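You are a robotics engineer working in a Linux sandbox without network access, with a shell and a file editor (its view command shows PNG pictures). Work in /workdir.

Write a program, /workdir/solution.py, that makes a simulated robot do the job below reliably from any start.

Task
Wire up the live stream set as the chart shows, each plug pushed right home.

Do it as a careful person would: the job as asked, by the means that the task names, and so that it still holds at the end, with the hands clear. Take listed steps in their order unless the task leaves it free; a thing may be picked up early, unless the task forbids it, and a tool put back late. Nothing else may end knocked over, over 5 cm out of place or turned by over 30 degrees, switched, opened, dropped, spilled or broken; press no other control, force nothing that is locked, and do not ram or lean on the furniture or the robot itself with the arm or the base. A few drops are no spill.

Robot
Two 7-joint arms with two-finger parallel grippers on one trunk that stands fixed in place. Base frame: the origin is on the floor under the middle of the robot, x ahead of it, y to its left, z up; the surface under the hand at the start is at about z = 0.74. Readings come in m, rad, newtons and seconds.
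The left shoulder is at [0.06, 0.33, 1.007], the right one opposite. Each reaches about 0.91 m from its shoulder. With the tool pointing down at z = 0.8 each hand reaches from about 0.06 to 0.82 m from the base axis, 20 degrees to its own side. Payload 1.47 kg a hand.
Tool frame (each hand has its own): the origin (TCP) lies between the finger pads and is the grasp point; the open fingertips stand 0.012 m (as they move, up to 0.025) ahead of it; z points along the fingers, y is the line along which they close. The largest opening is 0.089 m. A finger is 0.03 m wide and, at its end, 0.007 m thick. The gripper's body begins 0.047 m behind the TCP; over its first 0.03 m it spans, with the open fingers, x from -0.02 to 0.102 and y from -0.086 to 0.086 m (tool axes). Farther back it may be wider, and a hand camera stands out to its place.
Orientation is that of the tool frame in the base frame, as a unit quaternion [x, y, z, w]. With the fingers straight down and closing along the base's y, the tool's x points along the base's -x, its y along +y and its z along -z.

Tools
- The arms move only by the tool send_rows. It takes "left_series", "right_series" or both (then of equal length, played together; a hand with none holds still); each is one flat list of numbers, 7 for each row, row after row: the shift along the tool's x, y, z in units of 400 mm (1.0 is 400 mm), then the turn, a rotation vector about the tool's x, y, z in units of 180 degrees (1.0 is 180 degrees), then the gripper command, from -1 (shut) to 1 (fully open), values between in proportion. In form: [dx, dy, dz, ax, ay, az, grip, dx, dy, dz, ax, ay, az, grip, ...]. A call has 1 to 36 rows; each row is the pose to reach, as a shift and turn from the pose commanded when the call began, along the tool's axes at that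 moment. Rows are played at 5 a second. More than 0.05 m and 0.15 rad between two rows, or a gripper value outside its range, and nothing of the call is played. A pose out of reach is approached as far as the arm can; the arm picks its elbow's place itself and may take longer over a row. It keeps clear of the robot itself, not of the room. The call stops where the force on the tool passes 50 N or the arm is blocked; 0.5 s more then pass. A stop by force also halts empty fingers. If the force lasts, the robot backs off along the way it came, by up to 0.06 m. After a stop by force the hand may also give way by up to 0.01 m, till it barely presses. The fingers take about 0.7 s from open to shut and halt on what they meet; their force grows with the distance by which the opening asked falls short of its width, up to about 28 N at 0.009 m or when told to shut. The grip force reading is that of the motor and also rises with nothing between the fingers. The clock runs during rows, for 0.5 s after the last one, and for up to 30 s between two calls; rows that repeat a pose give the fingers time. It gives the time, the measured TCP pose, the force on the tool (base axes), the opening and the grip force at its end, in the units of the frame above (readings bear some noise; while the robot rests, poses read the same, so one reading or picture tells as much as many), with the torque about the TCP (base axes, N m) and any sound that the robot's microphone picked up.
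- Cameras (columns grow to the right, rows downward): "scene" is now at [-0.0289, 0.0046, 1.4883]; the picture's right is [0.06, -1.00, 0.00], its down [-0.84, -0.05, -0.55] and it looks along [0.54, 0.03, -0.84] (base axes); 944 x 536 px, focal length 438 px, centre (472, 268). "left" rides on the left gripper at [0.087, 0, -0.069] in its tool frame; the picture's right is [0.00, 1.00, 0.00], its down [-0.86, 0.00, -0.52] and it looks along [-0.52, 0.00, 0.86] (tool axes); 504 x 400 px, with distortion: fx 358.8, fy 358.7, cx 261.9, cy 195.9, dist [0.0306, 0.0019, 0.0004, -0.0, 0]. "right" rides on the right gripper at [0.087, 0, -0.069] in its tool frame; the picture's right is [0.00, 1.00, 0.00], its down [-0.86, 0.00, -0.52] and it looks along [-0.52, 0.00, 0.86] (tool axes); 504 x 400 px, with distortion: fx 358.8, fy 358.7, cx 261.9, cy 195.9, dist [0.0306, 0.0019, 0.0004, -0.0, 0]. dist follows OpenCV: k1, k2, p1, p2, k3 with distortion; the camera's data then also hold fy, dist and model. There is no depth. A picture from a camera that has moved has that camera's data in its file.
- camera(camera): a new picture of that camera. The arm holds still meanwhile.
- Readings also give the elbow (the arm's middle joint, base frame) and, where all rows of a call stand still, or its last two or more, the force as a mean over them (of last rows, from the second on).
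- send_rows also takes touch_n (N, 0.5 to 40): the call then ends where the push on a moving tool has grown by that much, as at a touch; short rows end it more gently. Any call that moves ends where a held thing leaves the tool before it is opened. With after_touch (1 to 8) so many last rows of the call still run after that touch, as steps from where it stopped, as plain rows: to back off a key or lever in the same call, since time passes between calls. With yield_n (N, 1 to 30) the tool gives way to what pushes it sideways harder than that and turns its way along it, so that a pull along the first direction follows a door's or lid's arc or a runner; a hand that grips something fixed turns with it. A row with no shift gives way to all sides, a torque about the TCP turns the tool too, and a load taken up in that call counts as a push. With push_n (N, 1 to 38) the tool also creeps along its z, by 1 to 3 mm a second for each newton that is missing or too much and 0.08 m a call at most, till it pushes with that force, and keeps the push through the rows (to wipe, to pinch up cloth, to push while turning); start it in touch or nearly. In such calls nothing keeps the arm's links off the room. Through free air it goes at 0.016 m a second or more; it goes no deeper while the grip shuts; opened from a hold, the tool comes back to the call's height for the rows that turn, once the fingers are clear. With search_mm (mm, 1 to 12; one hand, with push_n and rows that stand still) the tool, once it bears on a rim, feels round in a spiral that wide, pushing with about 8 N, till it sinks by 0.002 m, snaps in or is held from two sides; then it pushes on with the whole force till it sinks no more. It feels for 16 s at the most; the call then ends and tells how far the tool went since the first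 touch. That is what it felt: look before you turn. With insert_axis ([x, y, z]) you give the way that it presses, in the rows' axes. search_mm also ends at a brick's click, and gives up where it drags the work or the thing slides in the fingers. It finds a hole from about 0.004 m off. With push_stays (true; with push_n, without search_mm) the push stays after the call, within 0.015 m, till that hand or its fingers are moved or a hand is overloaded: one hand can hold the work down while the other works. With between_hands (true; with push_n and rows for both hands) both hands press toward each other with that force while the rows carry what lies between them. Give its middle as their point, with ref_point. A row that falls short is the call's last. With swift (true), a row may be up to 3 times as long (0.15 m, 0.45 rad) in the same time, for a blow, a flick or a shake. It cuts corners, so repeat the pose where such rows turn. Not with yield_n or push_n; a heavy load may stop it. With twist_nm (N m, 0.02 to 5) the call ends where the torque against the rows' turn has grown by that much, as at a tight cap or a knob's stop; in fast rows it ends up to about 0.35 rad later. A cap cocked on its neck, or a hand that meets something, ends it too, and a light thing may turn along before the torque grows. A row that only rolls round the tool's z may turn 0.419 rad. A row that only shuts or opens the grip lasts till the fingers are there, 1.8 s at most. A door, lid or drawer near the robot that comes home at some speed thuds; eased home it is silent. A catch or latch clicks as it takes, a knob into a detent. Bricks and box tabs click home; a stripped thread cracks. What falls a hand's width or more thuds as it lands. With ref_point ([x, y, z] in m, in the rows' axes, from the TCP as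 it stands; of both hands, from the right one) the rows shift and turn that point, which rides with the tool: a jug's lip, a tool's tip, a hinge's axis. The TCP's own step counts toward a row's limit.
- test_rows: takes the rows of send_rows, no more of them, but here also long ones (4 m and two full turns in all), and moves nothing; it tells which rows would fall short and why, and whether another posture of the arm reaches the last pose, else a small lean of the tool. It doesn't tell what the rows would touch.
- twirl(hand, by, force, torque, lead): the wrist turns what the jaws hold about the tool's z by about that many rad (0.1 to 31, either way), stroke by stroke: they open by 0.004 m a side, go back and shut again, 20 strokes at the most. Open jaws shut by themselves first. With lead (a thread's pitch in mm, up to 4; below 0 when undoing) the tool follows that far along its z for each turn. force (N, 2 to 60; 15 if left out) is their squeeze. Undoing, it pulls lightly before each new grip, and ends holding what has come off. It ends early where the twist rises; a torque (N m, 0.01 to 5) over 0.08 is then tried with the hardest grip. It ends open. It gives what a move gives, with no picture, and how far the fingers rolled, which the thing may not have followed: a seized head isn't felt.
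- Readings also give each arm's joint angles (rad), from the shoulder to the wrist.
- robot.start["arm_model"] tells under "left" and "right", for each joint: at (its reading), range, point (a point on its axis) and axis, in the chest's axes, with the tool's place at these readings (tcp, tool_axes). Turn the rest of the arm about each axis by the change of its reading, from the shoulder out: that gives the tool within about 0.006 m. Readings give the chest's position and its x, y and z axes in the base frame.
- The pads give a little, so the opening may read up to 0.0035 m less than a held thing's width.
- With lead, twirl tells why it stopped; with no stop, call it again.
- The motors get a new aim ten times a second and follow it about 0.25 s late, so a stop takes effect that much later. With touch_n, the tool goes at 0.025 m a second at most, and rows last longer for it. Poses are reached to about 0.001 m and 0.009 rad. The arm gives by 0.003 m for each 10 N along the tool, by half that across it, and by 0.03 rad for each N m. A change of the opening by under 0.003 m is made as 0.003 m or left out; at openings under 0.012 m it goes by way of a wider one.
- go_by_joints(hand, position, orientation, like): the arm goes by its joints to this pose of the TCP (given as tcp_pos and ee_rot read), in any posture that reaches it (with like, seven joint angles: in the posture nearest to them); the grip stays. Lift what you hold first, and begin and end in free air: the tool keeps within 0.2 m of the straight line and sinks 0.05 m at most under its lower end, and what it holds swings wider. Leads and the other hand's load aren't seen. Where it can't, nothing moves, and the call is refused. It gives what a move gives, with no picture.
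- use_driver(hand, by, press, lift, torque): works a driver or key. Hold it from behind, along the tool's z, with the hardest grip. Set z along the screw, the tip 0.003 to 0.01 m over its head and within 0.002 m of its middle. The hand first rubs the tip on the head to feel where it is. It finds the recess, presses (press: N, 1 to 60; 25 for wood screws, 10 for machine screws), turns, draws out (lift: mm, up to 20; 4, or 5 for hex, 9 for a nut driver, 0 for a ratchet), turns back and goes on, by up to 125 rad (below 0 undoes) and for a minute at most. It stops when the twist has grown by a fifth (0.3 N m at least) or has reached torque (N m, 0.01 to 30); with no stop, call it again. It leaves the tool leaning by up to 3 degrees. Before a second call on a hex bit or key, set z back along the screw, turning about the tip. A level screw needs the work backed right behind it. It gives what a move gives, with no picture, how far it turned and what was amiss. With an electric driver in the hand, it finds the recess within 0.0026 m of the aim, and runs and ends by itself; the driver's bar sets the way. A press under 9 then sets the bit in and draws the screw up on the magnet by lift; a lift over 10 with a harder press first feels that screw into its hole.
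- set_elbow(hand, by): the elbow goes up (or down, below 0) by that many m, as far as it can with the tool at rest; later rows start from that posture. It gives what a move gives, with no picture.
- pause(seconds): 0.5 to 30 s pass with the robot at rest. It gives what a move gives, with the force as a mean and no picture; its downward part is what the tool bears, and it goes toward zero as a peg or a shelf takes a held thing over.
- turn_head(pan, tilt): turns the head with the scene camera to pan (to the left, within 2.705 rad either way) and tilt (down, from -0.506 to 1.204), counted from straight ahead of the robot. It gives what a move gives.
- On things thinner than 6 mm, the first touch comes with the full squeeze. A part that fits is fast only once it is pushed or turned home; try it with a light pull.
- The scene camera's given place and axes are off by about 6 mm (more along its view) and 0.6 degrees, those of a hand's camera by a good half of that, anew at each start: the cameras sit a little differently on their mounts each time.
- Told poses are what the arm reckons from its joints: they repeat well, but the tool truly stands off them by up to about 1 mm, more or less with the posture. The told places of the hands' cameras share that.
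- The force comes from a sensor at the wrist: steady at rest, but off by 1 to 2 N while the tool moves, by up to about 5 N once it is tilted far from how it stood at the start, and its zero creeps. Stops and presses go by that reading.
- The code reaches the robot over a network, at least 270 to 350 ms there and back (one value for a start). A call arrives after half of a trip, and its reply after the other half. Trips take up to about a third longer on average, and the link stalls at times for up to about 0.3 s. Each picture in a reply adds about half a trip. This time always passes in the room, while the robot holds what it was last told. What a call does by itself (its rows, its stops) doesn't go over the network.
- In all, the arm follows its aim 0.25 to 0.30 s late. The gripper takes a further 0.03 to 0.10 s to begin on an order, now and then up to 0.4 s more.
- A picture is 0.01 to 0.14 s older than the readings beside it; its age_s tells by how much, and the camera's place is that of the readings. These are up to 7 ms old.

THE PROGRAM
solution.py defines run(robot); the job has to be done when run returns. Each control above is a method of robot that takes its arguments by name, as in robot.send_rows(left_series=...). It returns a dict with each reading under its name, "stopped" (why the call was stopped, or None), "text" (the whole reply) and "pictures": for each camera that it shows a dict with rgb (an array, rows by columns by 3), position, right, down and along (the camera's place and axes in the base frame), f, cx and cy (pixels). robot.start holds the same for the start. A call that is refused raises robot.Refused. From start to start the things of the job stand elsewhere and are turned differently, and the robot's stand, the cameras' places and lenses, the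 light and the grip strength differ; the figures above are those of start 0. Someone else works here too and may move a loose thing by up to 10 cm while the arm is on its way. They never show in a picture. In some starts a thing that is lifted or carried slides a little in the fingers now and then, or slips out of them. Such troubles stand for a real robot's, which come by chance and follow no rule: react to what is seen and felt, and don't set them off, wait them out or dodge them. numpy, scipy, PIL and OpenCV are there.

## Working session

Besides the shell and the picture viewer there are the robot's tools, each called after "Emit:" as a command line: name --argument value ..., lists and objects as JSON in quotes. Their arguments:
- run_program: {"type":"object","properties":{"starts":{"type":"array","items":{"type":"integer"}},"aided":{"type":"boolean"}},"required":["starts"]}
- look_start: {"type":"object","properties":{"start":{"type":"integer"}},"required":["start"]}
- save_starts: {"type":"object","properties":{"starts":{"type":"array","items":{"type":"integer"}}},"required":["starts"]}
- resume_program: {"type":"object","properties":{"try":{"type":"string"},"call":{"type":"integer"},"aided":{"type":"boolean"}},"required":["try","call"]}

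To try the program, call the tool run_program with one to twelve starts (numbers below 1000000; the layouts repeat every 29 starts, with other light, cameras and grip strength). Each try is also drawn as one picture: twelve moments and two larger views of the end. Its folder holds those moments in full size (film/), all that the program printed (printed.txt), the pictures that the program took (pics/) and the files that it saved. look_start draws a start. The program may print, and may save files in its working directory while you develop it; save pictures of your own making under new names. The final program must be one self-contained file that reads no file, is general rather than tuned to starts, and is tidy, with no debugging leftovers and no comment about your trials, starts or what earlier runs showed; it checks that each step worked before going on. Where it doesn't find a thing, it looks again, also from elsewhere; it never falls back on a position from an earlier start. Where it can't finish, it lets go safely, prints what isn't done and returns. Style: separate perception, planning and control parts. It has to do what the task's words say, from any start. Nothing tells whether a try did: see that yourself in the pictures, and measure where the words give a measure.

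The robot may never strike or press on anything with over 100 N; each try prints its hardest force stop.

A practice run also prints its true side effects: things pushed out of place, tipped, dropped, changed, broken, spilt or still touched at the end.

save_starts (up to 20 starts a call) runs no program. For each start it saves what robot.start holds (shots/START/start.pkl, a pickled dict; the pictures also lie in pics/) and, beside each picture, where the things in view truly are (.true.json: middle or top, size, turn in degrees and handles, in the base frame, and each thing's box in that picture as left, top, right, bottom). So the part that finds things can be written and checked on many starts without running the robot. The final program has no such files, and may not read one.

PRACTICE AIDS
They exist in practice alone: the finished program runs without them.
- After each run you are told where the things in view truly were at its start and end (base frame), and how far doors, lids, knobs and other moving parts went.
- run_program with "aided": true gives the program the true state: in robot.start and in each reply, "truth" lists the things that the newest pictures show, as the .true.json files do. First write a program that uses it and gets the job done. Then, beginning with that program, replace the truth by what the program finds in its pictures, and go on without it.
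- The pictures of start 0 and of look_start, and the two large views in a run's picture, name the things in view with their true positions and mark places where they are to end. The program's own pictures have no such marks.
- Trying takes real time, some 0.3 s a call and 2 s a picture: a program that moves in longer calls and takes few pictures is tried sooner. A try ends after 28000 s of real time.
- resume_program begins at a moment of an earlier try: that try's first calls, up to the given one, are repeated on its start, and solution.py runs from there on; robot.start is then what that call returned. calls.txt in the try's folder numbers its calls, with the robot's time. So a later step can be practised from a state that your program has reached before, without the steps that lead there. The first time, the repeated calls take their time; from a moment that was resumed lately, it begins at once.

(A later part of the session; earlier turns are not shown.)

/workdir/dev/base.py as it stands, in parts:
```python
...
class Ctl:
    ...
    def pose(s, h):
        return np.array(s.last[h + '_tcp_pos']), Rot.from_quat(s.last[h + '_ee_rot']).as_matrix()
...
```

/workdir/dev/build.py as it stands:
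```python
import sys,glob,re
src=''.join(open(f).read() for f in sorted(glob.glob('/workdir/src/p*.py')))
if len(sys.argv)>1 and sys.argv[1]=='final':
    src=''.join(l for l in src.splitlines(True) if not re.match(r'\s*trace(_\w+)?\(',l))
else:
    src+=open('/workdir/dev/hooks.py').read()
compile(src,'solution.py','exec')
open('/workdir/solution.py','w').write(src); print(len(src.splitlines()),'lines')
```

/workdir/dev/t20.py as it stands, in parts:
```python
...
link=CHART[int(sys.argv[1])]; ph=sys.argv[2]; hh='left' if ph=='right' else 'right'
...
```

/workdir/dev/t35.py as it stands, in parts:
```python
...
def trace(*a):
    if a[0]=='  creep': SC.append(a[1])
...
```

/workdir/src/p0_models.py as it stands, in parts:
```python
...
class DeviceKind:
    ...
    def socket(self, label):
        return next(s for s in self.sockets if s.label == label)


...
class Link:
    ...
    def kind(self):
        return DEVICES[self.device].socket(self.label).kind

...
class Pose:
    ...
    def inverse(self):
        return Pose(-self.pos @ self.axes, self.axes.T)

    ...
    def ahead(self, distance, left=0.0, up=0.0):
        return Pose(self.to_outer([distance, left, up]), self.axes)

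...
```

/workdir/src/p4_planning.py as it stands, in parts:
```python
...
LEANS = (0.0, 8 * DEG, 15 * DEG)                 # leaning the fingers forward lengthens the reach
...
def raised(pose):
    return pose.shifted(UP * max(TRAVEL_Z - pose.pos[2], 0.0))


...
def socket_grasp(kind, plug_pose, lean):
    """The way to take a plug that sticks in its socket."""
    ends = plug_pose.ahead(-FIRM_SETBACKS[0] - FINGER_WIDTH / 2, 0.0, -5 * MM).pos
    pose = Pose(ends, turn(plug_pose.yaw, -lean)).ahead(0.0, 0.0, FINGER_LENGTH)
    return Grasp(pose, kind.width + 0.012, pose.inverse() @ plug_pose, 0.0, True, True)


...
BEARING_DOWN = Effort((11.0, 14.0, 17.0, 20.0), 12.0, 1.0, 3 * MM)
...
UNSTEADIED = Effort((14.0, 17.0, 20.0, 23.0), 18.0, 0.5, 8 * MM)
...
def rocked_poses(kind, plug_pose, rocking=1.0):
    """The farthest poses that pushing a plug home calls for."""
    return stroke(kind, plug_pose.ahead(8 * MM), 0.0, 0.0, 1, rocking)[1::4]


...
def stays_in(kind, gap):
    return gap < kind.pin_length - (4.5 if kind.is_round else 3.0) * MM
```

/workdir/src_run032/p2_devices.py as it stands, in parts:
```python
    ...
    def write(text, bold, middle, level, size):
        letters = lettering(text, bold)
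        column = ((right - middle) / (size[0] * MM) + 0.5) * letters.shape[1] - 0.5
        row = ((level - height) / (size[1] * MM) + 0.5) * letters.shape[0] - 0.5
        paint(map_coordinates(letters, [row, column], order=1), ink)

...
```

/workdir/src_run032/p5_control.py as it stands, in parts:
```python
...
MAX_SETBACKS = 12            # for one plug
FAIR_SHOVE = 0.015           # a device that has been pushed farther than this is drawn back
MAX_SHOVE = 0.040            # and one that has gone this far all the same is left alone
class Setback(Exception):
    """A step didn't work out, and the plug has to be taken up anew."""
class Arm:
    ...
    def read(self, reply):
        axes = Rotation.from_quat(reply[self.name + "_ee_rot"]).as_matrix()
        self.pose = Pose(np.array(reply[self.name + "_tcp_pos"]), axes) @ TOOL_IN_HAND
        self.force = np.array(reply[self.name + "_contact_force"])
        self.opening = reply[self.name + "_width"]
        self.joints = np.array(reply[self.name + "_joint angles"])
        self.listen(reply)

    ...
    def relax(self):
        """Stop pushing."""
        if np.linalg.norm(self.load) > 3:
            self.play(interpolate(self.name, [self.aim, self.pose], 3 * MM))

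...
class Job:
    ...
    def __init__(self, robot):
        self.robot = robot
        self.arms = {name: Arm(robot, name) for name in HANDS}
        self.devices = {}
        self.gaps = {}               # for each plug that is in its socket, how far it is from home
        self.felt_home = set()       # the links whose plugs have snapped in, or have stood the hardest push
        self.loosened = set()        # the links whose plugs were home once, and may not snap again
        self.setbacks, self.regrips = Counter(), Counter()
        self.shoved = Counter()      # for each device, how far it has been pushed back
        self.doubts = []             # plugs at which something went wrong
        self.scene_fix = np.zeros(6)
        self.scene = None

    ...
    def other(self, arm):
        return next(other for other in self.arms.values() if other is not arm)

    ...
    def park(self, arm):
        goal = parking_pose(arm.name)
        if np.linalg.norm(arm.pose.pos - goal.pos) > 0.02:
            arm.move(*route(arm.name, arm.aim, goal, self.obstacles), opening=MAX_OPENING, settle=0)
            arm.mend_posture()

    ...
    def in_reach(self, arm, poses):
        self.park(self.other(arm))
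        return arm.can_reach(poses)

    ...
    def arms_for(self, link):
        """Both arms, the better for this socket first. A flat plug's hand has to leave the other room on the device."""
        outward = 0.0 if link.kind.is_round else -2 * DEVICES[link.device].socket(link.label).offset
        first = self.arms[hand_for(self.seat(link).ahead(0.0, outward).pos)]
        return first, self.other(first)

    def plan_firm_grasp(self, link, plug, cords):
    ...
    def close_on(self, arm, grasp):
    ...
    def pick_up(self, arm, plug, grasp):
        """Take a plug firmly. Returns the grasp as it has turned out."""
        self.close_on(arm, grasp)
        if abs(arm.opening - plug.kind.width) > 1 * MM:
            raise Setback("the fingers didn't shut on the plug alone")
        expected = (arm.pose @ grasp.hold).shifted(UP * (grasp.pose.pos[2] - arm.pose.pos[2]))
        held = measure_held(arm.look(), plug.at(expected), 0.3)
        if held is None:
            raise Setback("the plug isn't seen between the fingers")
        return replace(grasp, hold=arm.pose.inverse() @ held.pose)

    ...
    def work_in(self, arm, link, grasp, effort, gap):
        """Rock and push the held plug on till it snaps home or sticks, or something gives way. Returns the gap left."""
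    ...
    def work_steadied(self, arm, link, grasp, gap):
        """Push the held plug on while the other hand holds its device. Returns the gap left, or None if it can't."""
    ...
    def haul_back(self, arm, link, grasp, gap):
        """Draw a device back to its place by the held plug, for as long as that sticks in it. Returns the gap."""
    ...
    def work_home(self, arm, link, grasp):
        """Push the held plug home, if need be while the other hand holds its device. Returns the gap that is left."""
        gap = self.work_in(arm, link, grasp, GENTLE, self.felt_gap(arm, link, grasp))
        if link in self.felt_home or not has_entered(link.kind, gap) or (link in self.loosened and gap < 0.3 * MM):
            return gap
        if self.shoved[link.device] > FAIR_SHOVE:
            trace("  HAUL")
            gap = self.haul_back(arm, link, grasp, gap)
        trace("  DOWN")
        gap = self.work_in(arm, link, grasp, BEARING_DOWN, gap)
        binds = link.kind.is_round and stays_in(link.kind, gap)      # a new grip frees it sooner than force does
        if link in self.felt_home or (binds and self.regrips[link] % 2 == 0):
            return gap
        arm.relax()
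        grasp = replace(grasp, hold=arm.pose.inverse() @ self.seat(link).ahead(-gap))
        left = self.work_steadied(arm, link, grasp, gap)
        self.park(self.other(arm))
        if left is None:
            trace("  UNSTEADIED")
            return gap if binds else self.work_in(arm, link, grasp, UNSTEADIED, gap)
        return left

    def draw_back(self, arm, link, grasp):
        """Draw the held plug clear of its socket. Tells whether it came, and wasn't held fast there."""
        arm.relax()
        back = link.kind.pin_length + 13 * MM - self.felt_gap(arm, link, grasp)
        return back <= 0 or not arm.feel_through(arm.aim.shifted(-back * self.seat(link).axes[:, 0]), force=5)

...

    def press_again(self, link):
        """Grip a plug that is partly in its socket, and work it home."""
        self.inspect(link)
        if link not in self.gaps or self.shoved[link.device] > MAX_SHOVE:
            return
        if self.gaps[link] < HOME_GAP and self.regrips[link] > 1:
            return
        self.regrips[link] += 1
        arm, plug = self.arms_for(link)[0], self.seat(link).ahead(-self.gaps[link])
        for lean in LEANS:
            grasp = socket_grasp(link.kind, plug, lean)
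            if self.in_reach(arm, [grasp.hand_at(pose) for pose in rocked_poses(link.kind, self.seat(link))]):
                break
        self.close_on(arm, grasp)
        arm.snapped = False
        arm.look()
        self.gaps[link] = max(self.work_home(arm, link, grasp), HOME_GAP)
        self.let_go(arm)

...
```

```bash
cat /tmp/o1.txt; echo; cat /tmp/o2.txt
```

```text
purple lead to mixer MIC 0:4/31/119 1:4/34/36 2:0/29/61 3:4/32/146 4:0/29/170 5:4/34/39 6:0/29/65 7:4/60/36 8:4/30/87 9:0/29/116 10:2/39/104 11:4/36/41 12:2/80/35 13:0/30/56 14:4/30/54 15:0/29/77 16:0/75/38 17:4/30/139 18:2/37/90 19:0/29/84 20:4/30/97 21:4/36/49 22:4/36/45 23:2/45/42 24:4/31/42 25:0/29/93 26:4/39/35 27:4/32/41 28:4/33/60
purple lead to microphone OUT 0:4/10/30 1:--- 2:--- 3:4/19/60 4:4/13/50 5:--- 6:--- 7:--- 8:4/19/12 9:4/20/9 10:4/14/10 11:--- 12:--- 13:--- 14:--- 15:4/33/7 16:--- 17:4/12/39 18:4/14/10 19:4/31/18 20:4/20/45 21:--- 22:--- 23:--- 24:--- 25:4/7/0 26:--- 27:--- 28:---
red lead to charger SOUND 0:0/32/219 1:0/31/126 2:0/31/173 3:0/31/160 4:0/30/257 5:0/30/130 6:0/32/163 7:0/32/89 8:0/14/182 9:0/33/160 10:0/31/176 11:0/31/113 12:0/30/100 13:0/35/114 14:0/30/104 15:0/31/171 16:0/34/47 17:0/31/260 18:0/30/195 19:0/32/77 20:0/32/114 21:0/31/100 22:0/30/168 23:0/29/144 24:0/30/180 25:0/34/185 26:0/30/92 27:0/31/183 28:0/31/61
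red lead to mixer POWER 0:0/26/84 1:0/16/33 2:0/32/55 3:0/29/170 4:0/31/161 5:0/15/35 6:0/31/67 7:0/28/34 8:0/27/73 9:0/31/115 10:0/31/107 11:0/36/38 12:0/8/28 13:0/28/26 14:0/31/37 15:0/31/68 16:0/10/41 17:0/26/108 18:0/31/104 19:0/32/81 20:0/27/87 21:0/36/42 22:0/20/36 23:0/30/53 24:0/29/64 25:0/31/92 26:0/17/29 27:0/30/78 28:0/31/80
blue lead to charger PHONE 0:0/25/107 1:0/27/77 2:0/27/42 3:0/37/88 4:0/28/101 5:0/21/35 6:0/14/173 7:0/20/98 8:0/31/41 9:0/25/103 10:0/38/34 11:0/31/163 12:0/23/134 13:0/25/46 14:0/28/56 15:0/27/41 16:0/27/81 17:0/33/92 18:0/38/104 19:0/27/42 20:0/32/45 21:0/21/140 22:0/25/38 23:--- 24:--- 25:0/25/69 26:0/27/45 27:0/10/194 28:0/30/60
blue lead to phone dock POWER 0:0/25/106 1:0/25/44 2:0/33/71 3:0/26/36 4:0/28/87 5:0/22/53 6:0/25/127 7:0/24/49 8:0/34/67 9:0/26/54 10:0/29/67 11:0/26/46 12:0/25/65 13:0/26/43 14:0/16/23 15:0/23/42 16:0/27/36 17:0/27/66 18:0/25/127 19:0/21/12 20:0/23/11 21:0/27/36 22:0/26/48 23:0/30/167 24:0/30/139 25:0/26/50 26:0/24/43 27:0/29/167 28:0/21/6
yellow lead to charger LAMP 0:4/30/73 1:4/38/50 2:0/32/38 3:4/30/46 4:0/35/66 5:4/34/52 6:2/30/55 7:4/32/49 8:0/33/40 9:4/30/89 10:0/42/35 11:4/25/163 12:4/14/121 13:4/44/38 14:4/38/38 15:2/33/40 16:4/23/87 17:2/30/82 18:0/29/97 19:4/32/33 20:4/31/68 21:2/40/41 22:4/34/44 23:--- 24:0/33/51 25:4/30/55 26:4/32/40 27:0/38/94 28:2/30/39
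yellow lead to ring light POWER 0:4/18/23 1:--- 2:--- 3:4/25/15 4:--- 5:--- 6:4/29/35 7:--- 8:--- 9:4/35/42 10:--- 11:4/33/71 12:4/25/37 13:--- 14:--- 15:--- 16:4/35/38 17:4/25/22 18:4/25/30 19:--- 20:--- 21:4/35/42 22:--- 23:4/29/65 24:4/30/39 25:4/25/28 26:--- 27:4/26/45 28:---
green lead to mixer LIVE 0:4/23/84 1:4/12/33 2:4/25/55 3:4/31/118 4:4/31/166 5:4/11/35 6:4/37/54 7:4/25/51 8:4/23/73 9:4/31/70 10:4/35/87 11:4/26/39 12:--- 13:4/14/39 14:4/33/41 15:4/30/74 16:4/9/23 17:4/23/108 18:4/30/82 19:4/32/56 20:4/29/54 21:4/32/52 22:4/15/37 23:4/25/59 24:4/28/64 25:4/29/101 26:4/7/39 27:4/31/68 28:4/35/60
green lead to phone dock AUDIO 0:4/23/71 1:4/21/44 2:4/24/71 3:0/5/9 4:4/25/54 5:4/21/30 6:4/26/59 7:4/17/49 8:4/25/67 9:--- 10:--- 11:0/5/48 12:4/18/43 13:4/18/43 14:--- 15:4/15/42 16:0/6/3 17:4/26/66 18:4/26/69 19:--- 20:--- 21:0/5/5 22:4/18/48 23:4/26/75 24:2/21/64 25:4/26/50 26:--- 27:4/26/88 28:---

purple lead to mixer MIC 0:4/32/119 1:4/35/36 2:0/37/61 3:4/34/146 4:4/35/142 5:4/35/39 6:4/44/46 7:4/30/38 8:4/31/87 9:4/34/82 10:4/34/87 11:4/45/41 12:4/88/35 13:4/47/41 14:4/32/54 15:0/37/77 16:4/109/38 17:4/32/139 18:4/32/73 19:0/37/84 20:4/31/97 21:4/44/49 22:4/45/45 23:4/31/38 24:4/32/42 25:2/33/75 26:4/47/35 27:4/34/41 28:4/35/60
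purple lead to microphone OUT 0:4/20/22 1:--- 2:--- 3:4/29/60 4:4/18/36 5:--- 6:--- 7:--- 8:4/24/22 9:4/28/9 10:4/20/10 11:--- 12:--- 13:--- 14:--- 15:4/30/19 16:--- 17:4/14/34 18:4/20/4 19:4/30/32 20:4/29/28 21:--- 22:--- 23:--- 24:--- 25:4/6/0 26:--- 27:--- 28:---
red lead to charger SOUND 0:0/31/199 1:0/30/132 2:0/31/173 3:0/36/144 4:0/23/94 5:0/33/116 6:0/31/152 7:0/40/67 8:0/8/155 9:0/35/153 10:0/35/173 11:0/32/95 12:0/32/87 13:0/38/83 14:0/31/40 15:0/34/136 16:0/33/39 17:0/28/244 18:0/29/196 19:0/36/63 20:0/30/111 21:0/43/100 22:0/32/155 23:0/13/132 24:0/28/185 25:0/30/177 26:0/32/86 27:0/29/162 28:0/34/87
red lead to mixer POWER 0:0/32/134 1:0/18/33 2:0/39/56 3:0/36/170 4:0/38/162 5:0/18/35 6:0/37/67 7:0/36/35 8:0/37/73 9:0/37/115 10:0/37/108 11:0/28/53 12:0/13/28 13:0/22/39 14:0/32/62 15:0/38/69 16:0/16/41 17:0/31/157 18:0/35/96 19:0/39/81 20:0/37/87 21:0/32/62 22:0/30/37 23:0/33/41 24:0/33/71 25:0/38/92 26:0/20/47 27:0/36/78 28:0/37/81
blue lead to charger PHONE 0:0/38/97 1:0/31/77 2:0/33/43 3:0/39/57 4:0/35/104 5:0/22/35 6:0/23/174 7:0/24/99 8:0/29/41 9:0/33/103 10:0/35/75 11:0/32/159 12:0/30/112 13:0/31/51 14:0/32/41 15:0/33/43 16:0/33/76 17:0/31/108 18:0/32/81 19:0/29/64 20:0/31/63 21:0/23/106 22:0/31/39 23:--- 24:--- 25:0/32/69 26:0/34/45 27:0/14/191 28:0/34/45
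blue lead to phone dock POWER 0:0/36/47 1:0/31/39 2:0/30/41 3:0/30/50 4:0/30/69 5:0/29/48 6:0/37/43 7:0/31/49 8:0/30/37 9:0/27/54 10:0/32/65 11:0/37/36 12:0/31/62 13:0/29/63 14:0/21/32 15:0/31/52 16:0/32/40 17:0/36/41 18:0/37/49 19:0/20/30 20:0/21/30 21:0/31/35 22:0/30/78 23:0/36/64 24:0/31/81 25:0/31/36 26:0/30/38 27:0/36/73 28:0/20/24
yellow lead to charger LAMP 0:4/30/63 1:4/33/50 2:0/38/48 3:4/30/46 4:0/39/55 5:4/31/52 6:4/42/50 7:4/29/49 8:0/32/49 9:4/32/89 10:0/28/47 11:4/30/163 12:4/22/112 13:4/34/36 14:4/44/38 15:2/37/40 16:4/25/74 17:4/39/58 18:2/30/57 19:4/30/33 20:4/32/40 21:4/31/62 22:4/32/47 23:--- 24:0/36/41 25:4/31/55 26:4/30/40 27:2/40/60 28:4/48/40
yellow lead to ring light POWER 0:4/24/23 1:--- 2:--- 3:4/32/16 4:--- 5:--- 6:4/32/37 7:--- 8:--- 9:4/34/42 10:--- 11:4/39/71 12:4/33/37 13:--- 14:--- 15:--- 16:4/34/38 17:4/32/22 18:4/32/30 19:--- 20:--- 21:4/33/42 22:--- 23:4/32/55 24:4/31/40 25:4/32/28 26:--- 27:4/30/44 28:---
green lead to mixer LIVE 0:4/30/84 1:4/12/35 2:4/29/56 3:4/31/121 4:4/31/108 5:4/12/38 6:4/31/69 7:4/30/37 8:4/28/42 9:4/31/71 10:4/31/57 11:4/27/39 12:4/9/14 13:4/18/39 14:4/32/41 15:4/32/67 16:4/6/41 17:4/30/108 18:4/28/62 19:4/30/81 20:4/29/57 21:4/32/48 22:4/24/36 23:4/30/35 24:4/32/56 25:4/31/46 26:4/15/47 27:4/31/81 28:4/33/64
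green lead to phone dock AUDIO 0:4/31/74 1:4/31/44 2:4/28/63 3:2/24/38 4:4/31/52 5:4/32/30 6:4/32/53 7:4/26/28 8:4/28/59 9:0/10/5 10:4/33/35 11:2/30/50 12:4/32/66 13:4/30/26 14:4/8/33 15:4/24/30 16:4/32/35 17:4/31/64 18:4/32/60 19:4/7/30 20:2/6/7 21:2/24/39 22:4/30/38 23:4/31/77 24:4/32/56 25:4/31/40 26:4/27/46 27:4/30/82 28:4/6/25
```

```bash
cd /workdir; python3 - <<'E'
p='src/p5_control.py'; s=open(p).read()
old=s[s.index('        if self.shoved[link.device] > FAIR_SHOVE:'):s.index('    def draw_back(')]
new='''        binds = False                # a new grip frees a round plug that binds sooner than force does
        if self.shoved[link.device] > FAIR_SHOVE:
            trace("  HAUL")
            gap = self.haul_back(arm, link, grasp, gap)
        else:
            trace("  DOWN")
            gap = self.work_in(arm, link, grasp, BEARING_DOWN, gap)
            binds = link.kind.is_round and stays_in(link.kind, gap)
        if link in self.felt_home or (binds and self.regrips[link] % 2 == 0):
            return gap
        arm.relax()
        grasp = replace(grasp, hold=arm.pose.inverse() @ self.seat(link).ahead(-gap))
        left = self.work_steadied(arm, link, grasp, gap)
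        self.park(self.other(arm))
        if left is None:
            trace("  UNSTEADIED")
            self.swapped ^= {link}
            return gap if binds else self.work_in(arm, link, grasp, UNSTEADIED, gap)
        return left

'''
s=s.replace(old,new)
s=s.replace('''        return first, self.other(first)
''','''        return (self.other(first), first) if link in self.swapped else (first, self.other(first))
''')
s=s.replace('''        self.setbacks, self.regrips =''','''        self.swapped = set()         # the links at which the hands change parts, as the helping one found no hold
        self.setbacks, self.regrips =''')
old=s[s.index('        arm, plug = self.arms_for(link)[0]'):s.index('        self.close_on(arm, grasp)\n        arm.snapped')]
new='''        arm, grasp = self.plan_socket_grasp(link)
'''
s=s.replace(old,new)
s=s.replace('''    def press_again(self, link):''','''    def plan_socket_grasp(self, link):
        """An arm and a grasp for a plug in its socket. The more the wrist leans back, the more room it leaves."""
        seat = self.seat(link)
        for arm, lean in product(self.arms_for(link), LEANS[::-1]):
            grasp = socket_grasp(link.kind, seat.ahead(-self.gaps[link]), lean)
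            if self.in_reach(arm, [raised(grasp.pose), *map(grasp.hand_at, rocked_poses(link.kind, seat))]):
                return arm, grasp
        raise Setback("no hand reaches the socket")

    def press_again(self, link):''')
s=s.replace("FAIR_SHOVE = 0.015           # a device that has been pushed farther than this is drawn back","FAIR_SHOVE = 0.012           # a device that has been pushed farther than this is drawn back, and then held")
open(p,'w').write(s)
E
python3 dev/build.py
```

```text
2153 lines
```

Emit:
run_program --starts '[150,138,153,127,139,63]'

```text
start 150: the program ran to its end; ended at 1042 s after 497 calls; force stops 0; side effects: none; picture: runs/036_start150/film.png
truly, at the start (base frame, m): purple lead middle [0.505, 0.294, 0.743]; purple plug middle [0.627, 0.357, 0.747], turned -85.0 degrees; purple plug middle [0.638, 0.249, 0.747], turned -86.0 degrees; red lead middle [0.488, 0.242, 0.743]; red plug middle [0.607, 0.291, 0.745], turned -92.0 degrees; red plug middle [0.6, 0.183, 0.745], turned -93.0 degrees; green lead middle [0.491, 0.055, 0.743]; green plug middle [0.621, 0.037, 0.746], turned -122.0 degrees; green plug middle [0.563, -0.054, 0.746], turned -122.0 degrees; blue lead middle [0.496, -0.205, 0.743]; blue plug middle [0.609, -0.145, 0.745], turned -87.0 degrees; blue plug middle [0.615, -0.253, 0.745], turned -87.0 degrees; yellow lead middle [0.384, -0.161, 0.74]; yellow plug middle [0.516, -0.136, 0.746], turned -102.0 degrees; yellow plug middle [0.478, -0.244, 0.747], turned -103.0 degrees; mixer middle [0.768, 0.19, 0.779], turned -80.0 degrees
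truly, at the end (base frame, m): purple lead middle [0.582, 0.286, 0.756]; purple plug middle [0.715, 0.356, 0.774], turned -78.0 degrees; purple plug middle [0.697, 0.244, 0.774], turned -79.0 degrees; red lead middle [0.585, 0.096, 0.754]; red plug middle [0.706, 0.156, 0.773], turned -79.0 degrees; red plug middle [0.691, 0.025, 0.773], turned -100.0 degrees; green lead middle [0.604, -0.018, 0.761]; green plug middle [0.719, 0.113, 0.774], turned -79.0 degrees; green plug middle [0.681, -0.162, 0.774], turned -92.0 degrees; blue lead middle [0.571, -0.094, 0.755]; blue plug middle [0.683, -0.023, 0.774], turned -94.0 degrees; blue plug middle [0.675, -0.206, 0.773], turned -105.0 degrees; yellow lead middle [0.583, -0.202, 0.756]; yellow plug middle [0.679, -0.067, 0.774], turned -98.0 degrees; yellow plug middle [0.675, -0.344, 0.774], turned -92.0 degrees

start 138: the program ran to its end; ended at 842 s after 380 calls; force stops 0; side effects: none; picture: runs/036_start138/film.png
truly, at the start (base frame, m): purple lead middle [0.529, 0.284, 0.743]; purple plug middle [0.651, 0.349, 0.747], turned -85.0 degrees; purple plug middle [0.66, 0.241, 0.747], turned -85.0 degrees; red lead middle [0.531, 0.104, 0.743]; red plug middle [0.658, 0.121, 0.745], turned -107.0 degrees; red plug middle [0.626, 0.018, 0.745], turned -107.0 degrees; green lead middle [0.448, -0.096, 0.743]; green plug middle [0.535, 0.002, 0.746], turned -66.0 degrees; green plug middle [0.579, -0.096, 0.746], turned -66.0 degrees; blue lead middle [0.483, -0.219, 0.743]; blue plug middle [0.588, -0.145, 0.745], turned -80.0 degrees; blue plug middle [0.607, -0.252, 0.745], turned -80.0 degrees; yellow lead middle [0.436, -0.388, 0.743]; yellow plug middle [0.516, -0.287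, 0.746], turned -63.0 degrees; yellow plug middle [0.565, -0.383, 0.746], turned -63.0 degrees
truly, at the end (base frame, m): purple lead middle [0.593, 0.238, 0.756]; purple plug middle [0.722, 0.296, 0.774], turned -82.0 degrees; purple plug middle [0.714, 0.193, 0.774], turned -88.0 degrees; red lead middle [0.589, 0.063, 0.755]; red plug middle [0.71, 0.105, 0.774], turned -88.0 degrees; red plug middle [0.695, -0.008, 0.773], turned -106.0 degrees; green lead middle [0.586, -0.061, 0.757]; green plug middle [0.715, 0.062, 0.774], turned -89.0 degrees; green plug middle [0.651, -0.207, 0.774], turned -93.0 degrees; blue lead middle [0.558, -0.132, 0.755]; blue plug middle [0.68, -0.051, 0.774], turned -106.0 degrees; blue plug middle [0.644, -0.254, 0.774], turned -96.0 degrees; yellow lead middle [0.585, -0.24, 0.763]; yellow plug middle [0.666, -0.095, 0.774], turned -107.0 degrees; yellow plug middle [0.675, -0.395, 0.774], turned -90.0 degrees

start 153: the program ran to its end; ended at 721 s after 349 calls; force stops 0; side effects: none; picture: runs/036_start153/film.png
truly, at the start (base frame, m): purple lead middle [0.418, 0.126, 0.744]; purple plug middle [0.544, 0.19, 0.747], turned -81.0 degrees; purple plug middle [0.547, 0.085, 0.747], turned -87.0 degrees; red lead middle [0.474, 0.189, 0.743]; red plug middle [0.588, 0.248, 0.745], turned -88.0 degrees; red plug middle [0.591, 0.14, 0.745], turned -88.0 degrees; green lead middle [0.432, -0.057, 0.743]; green plug middle [0.547, -0.003, 0.746], turned -93.0 degrees; green plug middle [0.554, -0.112, 0.746], turned -90.0 degrees; blue lead middle [0.399, -0.092, 0.743]; blue plug middle [0.523, -0.049, 0.745], turned -92.0 degrees; blue plug middle [0.507, -0.155, 0.745], turned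 -99.0 degrees; yellow lead middle [0.4, -0.307, 0.743]; yellow plug middle [0.485, -0.21, 0.746], turned -66.0 degrees; yellow plug middle [0.529, -0.308, 0.746], turned -66.0 degrees; phone dock middle [0.709, -0.234, 0.844], turned -88.0 degrees
truly, at the end (base frame, m): purple lead middle [0.547, 0.223, 0.758]; purple plug middle [0.669, 0.311, 0.774], turned -92.0 degrees; purple plug middle [0.653, 0.197, 0.774], turned -89.0 degrees; red lead middle [0.567, 0.072, 0.757]; red plug middle [0.647, 0.109, 0.774], turned -90.0 degrees; red plug middle [0.696, -0.02, 0.774], turned -94.0 degrees; green lead middle [0.549, -0.071, 0.755]; green plug middle [0.651, 0.065, 0.774], turned -89.0 degrees; green plug middle [0.641, -0.209, 0.774], turned -89.0 degrees; blue lead middle [0.559, -0.149, 0.757]; blue plug middle [0.696, -0.068, 0.774], turned -90.0 degrees; blue plug middle [0.637, -0.256, 0.774], turned -91.0 degrees; yellow lead middle [0.571, -0.244, 0.756]; yellow plug middle [0.697, -0.114, 0.774], turned -90.0 degrees; yellow plug middle [0.625, -0.395, 0.774], turned -91.0 degrees; ring light middle [0.705, -0.395, 0.929], turned -90.0 degrees

start 127: the program ran to its end; ended at 808 s after 375 calls; force stops 0; side effects: none; picture: runs/036_start127/film.png
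truly, at the start (base frame, m): purple lead middle [0.403, 0.353, 0.743]; purple plug middle [0.51, 0.441, 0.747], turned -74.0 degrees; purple plug middle [0.541, 0.337, 0.747], turned -74.0 degrees; red lead middle [0.437, 0.217, 0.742]; red plug middle [0.552, 0.255, 0.745], turned -90.0 degrees; red plug middle [0.552, 0.147, 0.745], turned -90.0 degrees; green lead middle [0.372, 0.058, 0.743]; green plug middle [0.459, 0.145, 0.746], turned -80.0 degrees; green plug middle [0.509, 0.045, 0.746], turned -68.0 degrees; blue lead middle [0.357, 0.029, 0.743]; blue plug middle [0.471, 0.095, 0.745], turned -82.0 degrees; blue plug middle [0.474, -0.008, 0.745], turned -82.0 degrees; yellow lead middle [0.308, -0.213, 0.742]; yellow plug middle [0.418, -0.146, 0.746], turned -83.0 degrees; yellow plug middle [0.43, -0.252, 0.746], turned -83.0 degrees; ring light middle [0.641, -0.259, 0.929], turned -100.0 degrees
truly, at the end (base frame, m): purple lead middle [0.479, 0.393, 0.756]; purple plug middle [0.609, 0.464, 0.774], turned -80.0 degrees; purple plug middle [0.597, 0.346, 0.774], turned -82.0 degrees; red lead middle [0.487, 0.2, 0.755]; red plug middle [0.601, 0.257, 0.773], turned -82.0 degrees; red plug middle [0.599, 0.13, 0.774], turned -86.0 degrees; green lead middle [0.543, 0.065, 0.765]; green plug middle [0.612, 0.214, 0.774], turned -81.0 degrees; green plug middle [0.672, -0.05, 0.774], turned -86.0 degrees; blue lead middle [0.53, -0.027, 0.756]; blue plug middle [0.601, 0.084, 0.774], turned -87.0 degrees; blue plug middle [0.671, -0.098, 0.774], turned -87.0 degrees; yellow lead middle [0.489, -0.092, 0.755]; yellow plug middle [0.604, 0.038, 0.774], turned -87.0 degrees; yellow plug middle [0.563, -0.244, 0.774], turned -101.0 degrees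; microphone middle [0.672, 0.474, 0.863], turned -81.0 degrees

start 139: the program ran to its end; ended at 1469 s after 668 calls; force stops 1, the hardest at 92 N; side effects: none; picture: runs/036_start139/film.png
truly, at the start (base frame, m): purple lead middle [0.375, 0.411, 0.743]; purple plug middle [0.511, 0.441, 0.747], turned -101.0 degrees; purple plug middle [0.49, 0.335, 0.747], turned -101.0 degrees; red lead middle [0.403, 0.184, 0.744]; red plug middle [0.481, 0.29, 0.745], turned -58.0 degrees; red plug middle [0.527, 0.19, 0.745], turned -60.0 degrees; green lead middle [0.436, 0.202, 0.744]; green plug middle [0.565, 0.235, 0.746], turned -102.0 degrees; green plug middle [0.542, 0.127, 0.746], turned -98.0 degrees; blue lead middle [0.339, 0.065, 0.741]; blue plug middle [0.457, 0.092, 0.745], turned -100.0 degrees; blue plug middle [0.45, 0.002, 0.745], turned -102.0 degrees; yellow lead middle [0.444, -0.163, 0.743]; yellow plug middle [0.573, -0.162, 0.746], turned -115.0 degrees; yellow plug middle [0.528, -0.26, 0.746], turned -115.0 degrees; ring light middle [0.705, -0.245, 0.929], turned -90.0 degrees
truly, at the end (base frame, m): purple lead middle [0.513, 0.394, 0.756]; purple plug middle [0.638, 0.462, 0.774], turned -76.0 degrees; purple plug middle [0.638, 0.343, 0.774], turned -91.0 degrees; red lead middle [0.492, 0.192, 0.755]; red plug middle [0.629, 0.255, 0.773], turned -90.0 degrees; red plug middle [0.575, 0.111, 0.773], turned -84.0 degrees; green lead middle [0.523, 0.085, 0.765]; green plug middle [0.633, 0.211, 0.774], turned -90.0 degrees; green plug middle [0.622, -0.036, 0.774], turned -102.0 degrees; blue lead middle [0.482, -0.01, 0.753]; blue plug middle [0.579, 0.065, 0.773], turned -81.0 degrees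; blue plug middle [0.61, -0.083, 0.773], turned -102.0 degrees; yellow lead middle [0.508, -0.121, 0.755]; yellow plug middle [0.587, 0.02, 0.773], turned -82.0 degrees; yellow plug middle [0.625, -0.245, 0.774], turned -91.0 degrees; microphone middle [0.699, 0.477, 0.863], turned -76.0 degrees
Not done: green lead to phone dock AUDIO

start 63: the program ran to its end; ended at 1008 s after 479 calls; force stops 0; side effects: none; picture: runs/036_start63/film.png
truly, at the start (base frame, m): purple lead middle [0.505, 0.294, 0.743]; purple plug middle [0.627, 0.357, 0.747], turned -85.0 degrees; purple plug middle [0.638, 0.249, 0.747], turned -86.0 degrees; red lead middle [0.488, 0.242, 0.743]; red plug middle [0.607, 0.291, 0.745], turned -92.0 degrees; red plug middle [0.6, 0.183, 0.745], turned -93.0 degrees; green lead middle [0.491, 0.055, 0.743]; green plug middle [0.621, 0.037, 0.746], turned -122.0 degrees; green plug middle [0.563, -0.054, 0.746], turned -122.0 degrees; blue lead middle [0.496, -0.205, 0.743]; blue plug middle [0.609, -0.145, 0.745], turned -87.0 degrees; blue plug middle [0.615, -0.253, 0.745], turned -87.0 degrees; yellow lead middle [0.384, -0.161, 0.74]; yellow plug middle [0.516, -0.136, 0.746], turned -102.0 degrees; yellow plug middle [0.478, -0.244, 0.747], turned -103.0 degrees; mixer middle [0.768, 0.19, 0.779], turned -80.0 degrees
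truly, at the end (base frame, m): purple lead middle [0.583, 0.286, 0.756]; purple plug middle [0.716, 0.356, 0.774], turned -78.0 degrees; purple plug middle [0.696, 0.24, 0.774], turned -77.0 degrees; red lead middle [0.585, 0.091, 0.756]; red plug middle [0.709, 0.153, 0.773], turned -78.0 degrees; red plug middle [0.69, 0.027, 0.774], turned -98.0 degrees; green lead middle [0.608, -0.026, 0.758]; green plug middle [0.722, 0.112, 0.774], turned -78.0 degrees; green plug middle [0.692, -0.16, 0.774], turned -94.0 degrees; blue lead middle [0.574, -0.101, 0.755]; blue plug middle [0.681, -0.02, 0.774], turned -95.0 degrees; blue plug middle [0.684, -0.205, 0.773], turned -100.0 degrees; yellow lead middle [0.587, -0.195, 0.757]; yellow plug middle [0.676, -0.064, 0.774], turned -99.0 degrees; yellow plug middle [0.675, -0.345, 0.774], turned -91.0 degrees
```

```bash
cd /workdir; python3 dev/sum.py 36; python3 dev/ins2.py '.' 36 | sed 's/\[[^]]*\] |/|/' | grep -E " H| U|REGRIP|^ 139" | cut -c1-900
```

```text
== 036_start127 
    563 SETBACK ['green lead to mixer LIVE'] the plug had to be laid out first
    651 SETBACK ['green lead to phone dock AUDIO'] the plug had to be laid out first
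    snaps 10 gaps [-0.5, -0.1, 0.6, 0.4, 0.2, -0.1, 0.3, 0.9, 0.1, 0.0] minfit 0.65
    moved {'mic': (1, 0.6), 'mix': (2, -0.4), 'cha': (8, -0.7), 'pho': (8, -0.2), 'rin': (1, -0.6)}
== 036_start138 
    235   hold red lead to charger SOUND right roll -0.0 spot [27.6, -19.0] z [-0.55 -0.65  0.53] cam [-0.81  0.56 -0.
    557   hold yellow lead to charger LAMP left roll 0.45 spot [55.0, -0.0] z [-0.26  0.72  0.64] cam [-0.96 -0.11 -0.
    snaps 10 gaps [-0.3, 0.0, 0.2, 1.2, 0.0, 0.1, 0.1, -0.2, 0.4, 0.0] minfit 0.67
    moved {'mic': (5, 0.5), 'mix': (5, 1.9), 'cha': (10, -5.5), 'pho': (3, -0.1), 'rin': (1, 0.3)}
== 036_start139 Not done: green lead to phone dock AUDIO
    601 SETBACK ['green lead to phone dock AUDIO'] the plug had to be laid out first
    645 SETBACK ['green lead to phone dock AUDIO'] the plug had to be laid out first
    677 SETBACK ['green lead to phone dock AUDIO'] the plug had to be laid out first
    724 SETBACK ['green lead to phone dock AUDIO'] the plug had to be laid out first
    777 SETBACK ['green lead to phone dock AUDIO'] the plug had to be laid out first
    809 SETBACK ['green lead to phone dock AUDIO'] the fingers came down on something
    850 SETBACK ['green lead to phone dock AUDIO'] the plug had to be laid out first
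    889 SETBACK ['green lead to phone dock AUDIO'] the plug had to be laid out first
    921 SETBACK ['green lead to phone dock AUDIO'] the plug had to be laid out first
    981 SETBACK [] the fingers came down on something
    993 SETBACK [] the right hand was stopped: stopped in row 7 (right hand): the force on the tool passed its limit a
    1092   hold blue lead to phone dock POWER left roll 0.0 spot [48.0, 48.8] z [0.   0.64 0.77] cam [-1.  0.  0.] room
    snaps 9 gaps [2.0, -0.1, 0.2, 0.3, 0.4, -0.1, 1.5, 0.3, 0.6, 0.1] minfit 0.64
    moved {'pho': (17, -11.6), 'mic': (1, 0.7), 'mix': (2, 0.6), 'cha': (77, -2.9), 'rin': (0, -0.1)}
== 036_start150 
    418 SETBACK ['yellow lead to ring light POWER'] the plug had to be laid out first
    627 SETBACK ['green lead to phone dock AUDIO'] the plug had to be laid out first
    724 SETBACK ['green lead to mixer LIVE'] the plug had to be laid out first
    762 SETBACK ['green lead to mixer LIVE'] the plug had to be laid out first
    851   hold green lead to mixer LIVE right roll -0.45 spot [10.0, -82.5] z [-0.38 -0.66  0.64] cam [-0.92  0.34 -0.
    snaps 10 gaps [0.2, -0.1, 0.2, 0.3, 0.3, 0.5, 0.4, 0.1, 2.1, 0.1] minfit 0.45
    moved {'mix': (8, 1.3), 'mic': (1, 0.0), 'cha': (19, 8.4), 'pho': (4, -1.6), 'rin': (0, -0.2)}
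== 036_start153 
   ! 392       . l 387.7 [594.0, 232.0,  [('stopped', 'stopped in row 5 (left hand): the held thing left the tool; the commanded pose is now the measured one'), ('stopped in row 5 (left hand)', 'the held thing left the tool; the commanded p
    393 SETBACK ['red lead to mixer POWER'] the left hand was stopped: stopped in row 5 (left hand): the held thing le
    snaps 10 gaps [-0.3, 0.4, 0.1, 0.6, 0.2, -0.2, 0.2, 0.1, 0.1, 0.2] minfit 0.64
    moved {'mic': (1, 0.9), 'mix': (5, -1.2), 'cha': (4, -0.2), 'pho': (6, -2.1), 'rin': (0, -0.1)}
== 036_start63 
    451 SETBACK ['yellow lead to ring light POWER'] the plug had to be laid out first
    541 SETBACK ['green lead to mixer LIVE'] the plug had to be laid out first
    581 SETBACK ['green lead to mixer LIVE'] the plug had to be laid out first
    622 SETBACK ['yellow lead to charger LAMP'] the plug had to be laid out first
    703 SETBACK ['green lead to phone dock AUDIO'] the plug had to be laid out first
    snaps 10 gaps [-0.0, 0.8, -0.3, 0.2, 0.5, -0.1, 0.7, 0.4, 1.2, 0.1] minfit 0.65
    moved {'pho': (14, -4.0), 'mix': (11, 3.4), 'mic': (2, 0.2), 'cha': (18, 7.2), 'rin': (1, 0.3)}
 138 red charger SOUND         | 2.5(7,0,1;0.8) 0.9(8,1,1;3.4) D -1.3(2,-0,4;6.9) H -3.1(13,1,2;7.1)*
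 138 yellow charger LAMP       | 2.3(5,-1,-1;13.9) HAUL 2.5(-6,2,-4;13.3) 3.0(-6,2,-4;10.9) 3.8(-6,2,-4;8.4) H 2.1(10,-0,4;7.8) -0.1(12,-1,0;7.9)*
 139 purple mixer MIC          | 4.5(8,-0,1;0.5) -1.6(4,1,-4;1.2)*
 139 purple microphone OUT     | 11.3(9,1,1;0.6) 6.1(9,-0,-0;1.0) 1.2(9,-1,-2;1.3) D 0.1(13,0,5;1.7)*
 139 blue charger PHONE        |
 139 blue charger PHONE       [0.0, 2.1] | 2.2(8,0,0;0.6) -1.2(5,-1,-3;0.8)*
 139 blue phone dock POWER     | 3.4(6,1,-1;0.2) 0.2(7,0,0;0.2)*
 139 yellow charger LAMP       | 1.1(6,-2,-1;3.9) D -2.2(10,0,5;5.0)*
 139 yellow ring light POWER   | -1.3(7,0,-2;0.8)*
 139 red charger SOUND         | 1.0(6,-0,1;5.1) -1.3(6,1,0;7.1)*
 139 green mixer LIVE          | 3.2(11,0,3;1.9) 1.9(8,-2,-1;3.1) D -2.0(11,1,6;3.8)*
 139 red mixer POWER           | 2.9(6,-0,0;3.7) -0.7(7,-1,-1;3.8)*
 139 green phone dock AUDIO    | 2.9(3,1,-0;6.8) D 1.0(4,-1,2;10.8) REGRIP 3.0(6,-1,5;12.4) HAUL 2.8(-6,2,-1;12.7) 3.2(-7,1,-1;10.3) 4.1(-6,1,-1;7.6) 4.7(-7,1,-1;4.9) H 2.0(10,0,8;5.7) 1.5(15,0,9;6.5) 0.5(14,-1,8;7.6) -0.2(15,1,7;9.1) -0.5(14,-1,6;9.9) REGRIP -0.3(6,-1,5;12.3)
 150 green mixer LIVE          | 3.6(6,-1,-2;6.8) D 2.2(3,-3,0;10.4) REGRIP 4.3(5,-3,1;14.9) HAUL 4.8(-5,-2,-2;13.9) 5.1(-6,-1,-2;12.9) 5.9(-6,-1,-2;10.4) H 4.4(8,1,3;10.8) 3.9(13,0,4;10.8) 0.0(14,0,2;10.5)*
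  63 green phone dock AUDIO    | 3.9(10,0,2;1.1) 2.3(6,3,-2;2.4) D 1.0(5,2,2;6.3) REGRIP 1.1(7,2,2;9.0) D -0.9(9,1,8;11.7)*
  63 green mixer LIVE          | 2.7(9,-0,2;4.8) 0.8(7,-2,0;7.0) D -1.0(6,-2,2;10.7) REGRIP 0.1(5,-1,2;14.0)*
```

```bash
cd /workdir; grep -n -E "^NEXT|SETBACK|^  hold|steady touch|UNST|HAUL|passed|92" runs/036_start139/log.txt | grep -v "^[0-9]*:      \. .*J \[[^]]*\] *$" | grep -E "NEXT|SETBACK|hold|steady|UNST|HAUL|passed| 92 N|92\.[0-9] N" | cut -c1-330
```

```text
53:NEXT purple lead to mixer MIC
114:NEXT purple lead to microphone OUT
184:NEXT blue lead to charger PHONE
248:NEXT blue lead to phone dock POWER
304:NEXT yellow lead to charger LAMP
361:NEXT yellow lead to ring light POWER
410:NEXT red lead to charger SOUND
463:NEXT green lead to mixer LIVE
520:NEXT red lead to mixer POWER
575:NEXT green lead to phone dock AUDIO
602:SETBACK ['green lead to phone dock AUDIO'] the plug had to be laid out first
615:NEXT green lead to phone dock AUDIO
634:  grasp green lead to phone dock AUDIO right LOOSE cost 13.1 open 17.0 angles [-79.4, 0.0, 0.0] hold [92.1, 0.0, -19.0] place [570.4, -51.0, 746.0]
646:SETBACK ['green lead to phone dock AUDIO'] the plug had to be laid out first
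658:NEXT green lead to phone dock AUDIO
678:SETBACK ['green lead to phone dock AUDIO'] the plug had to be laid out first
696:NEXT green lead to phone dock AUDIO
725:SETBACK ['green lead to phone dock AUDIO'] the plug had to be laid out first
757:NEXT green lead to phone dock AUDIO
778:SETBACK ['green lead to phone dock AUDIO'] the plug had to be laid out first
790:NEXT green lead to phone dock AUDIO
810:SETBACK ['green lead to phone dock AUDIO'] the fingers came down on something
825:NEXT green lead to phone dock AUDIO
851:SETBACK ['green lead to phone dock AUDIO'] the plug had to be laid out first
863:NEXT green lead to phone dock AUDIO
890:SETBACK ['green lead to phone dock AUDIO'] the plug had to be laid out first
902:NEXT green lead to phone dock AUDIO
922:SETBACK ['green lead to phone dock AUDIO'] the plug had to be laid out first
935:NEXT green lead to phone dock AUDIO
982:SETBACK [] the fingers came down on something
993:      . r 1229.5 [601.8, -26.0, 822.8] [-13.8, -15.3, 0.6] err [0.4, 2.0, 5.6] 0.7 F [-0.1, -0.7, 3.8] w 23.6 J [0.6, 0.6, -0.0, 1.8, -0.3, 0.6, -2.1] [('stopped', 'stopped in row 7 (right hand): the force on the tool passed its limit at 92 N (the readings are from after the stop); the commanded pose is now the measured one'
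994:SETBACK [] the right hand was stopped: stopped in row 7 (right hand): the force on the tool passed its limit at 92 N (the readings are from after the stop); the commanded pose is now the measured one
1068:  HAUL
1093:  hold blue lead to phone dock POWER left roll 0.0 spot [48.0, 48.8] z [0.   0.64 0.77] cam [-1.  0.  0.] room 27.4
1097:  steady touch [-0.1, -0.4, -1.3]
```

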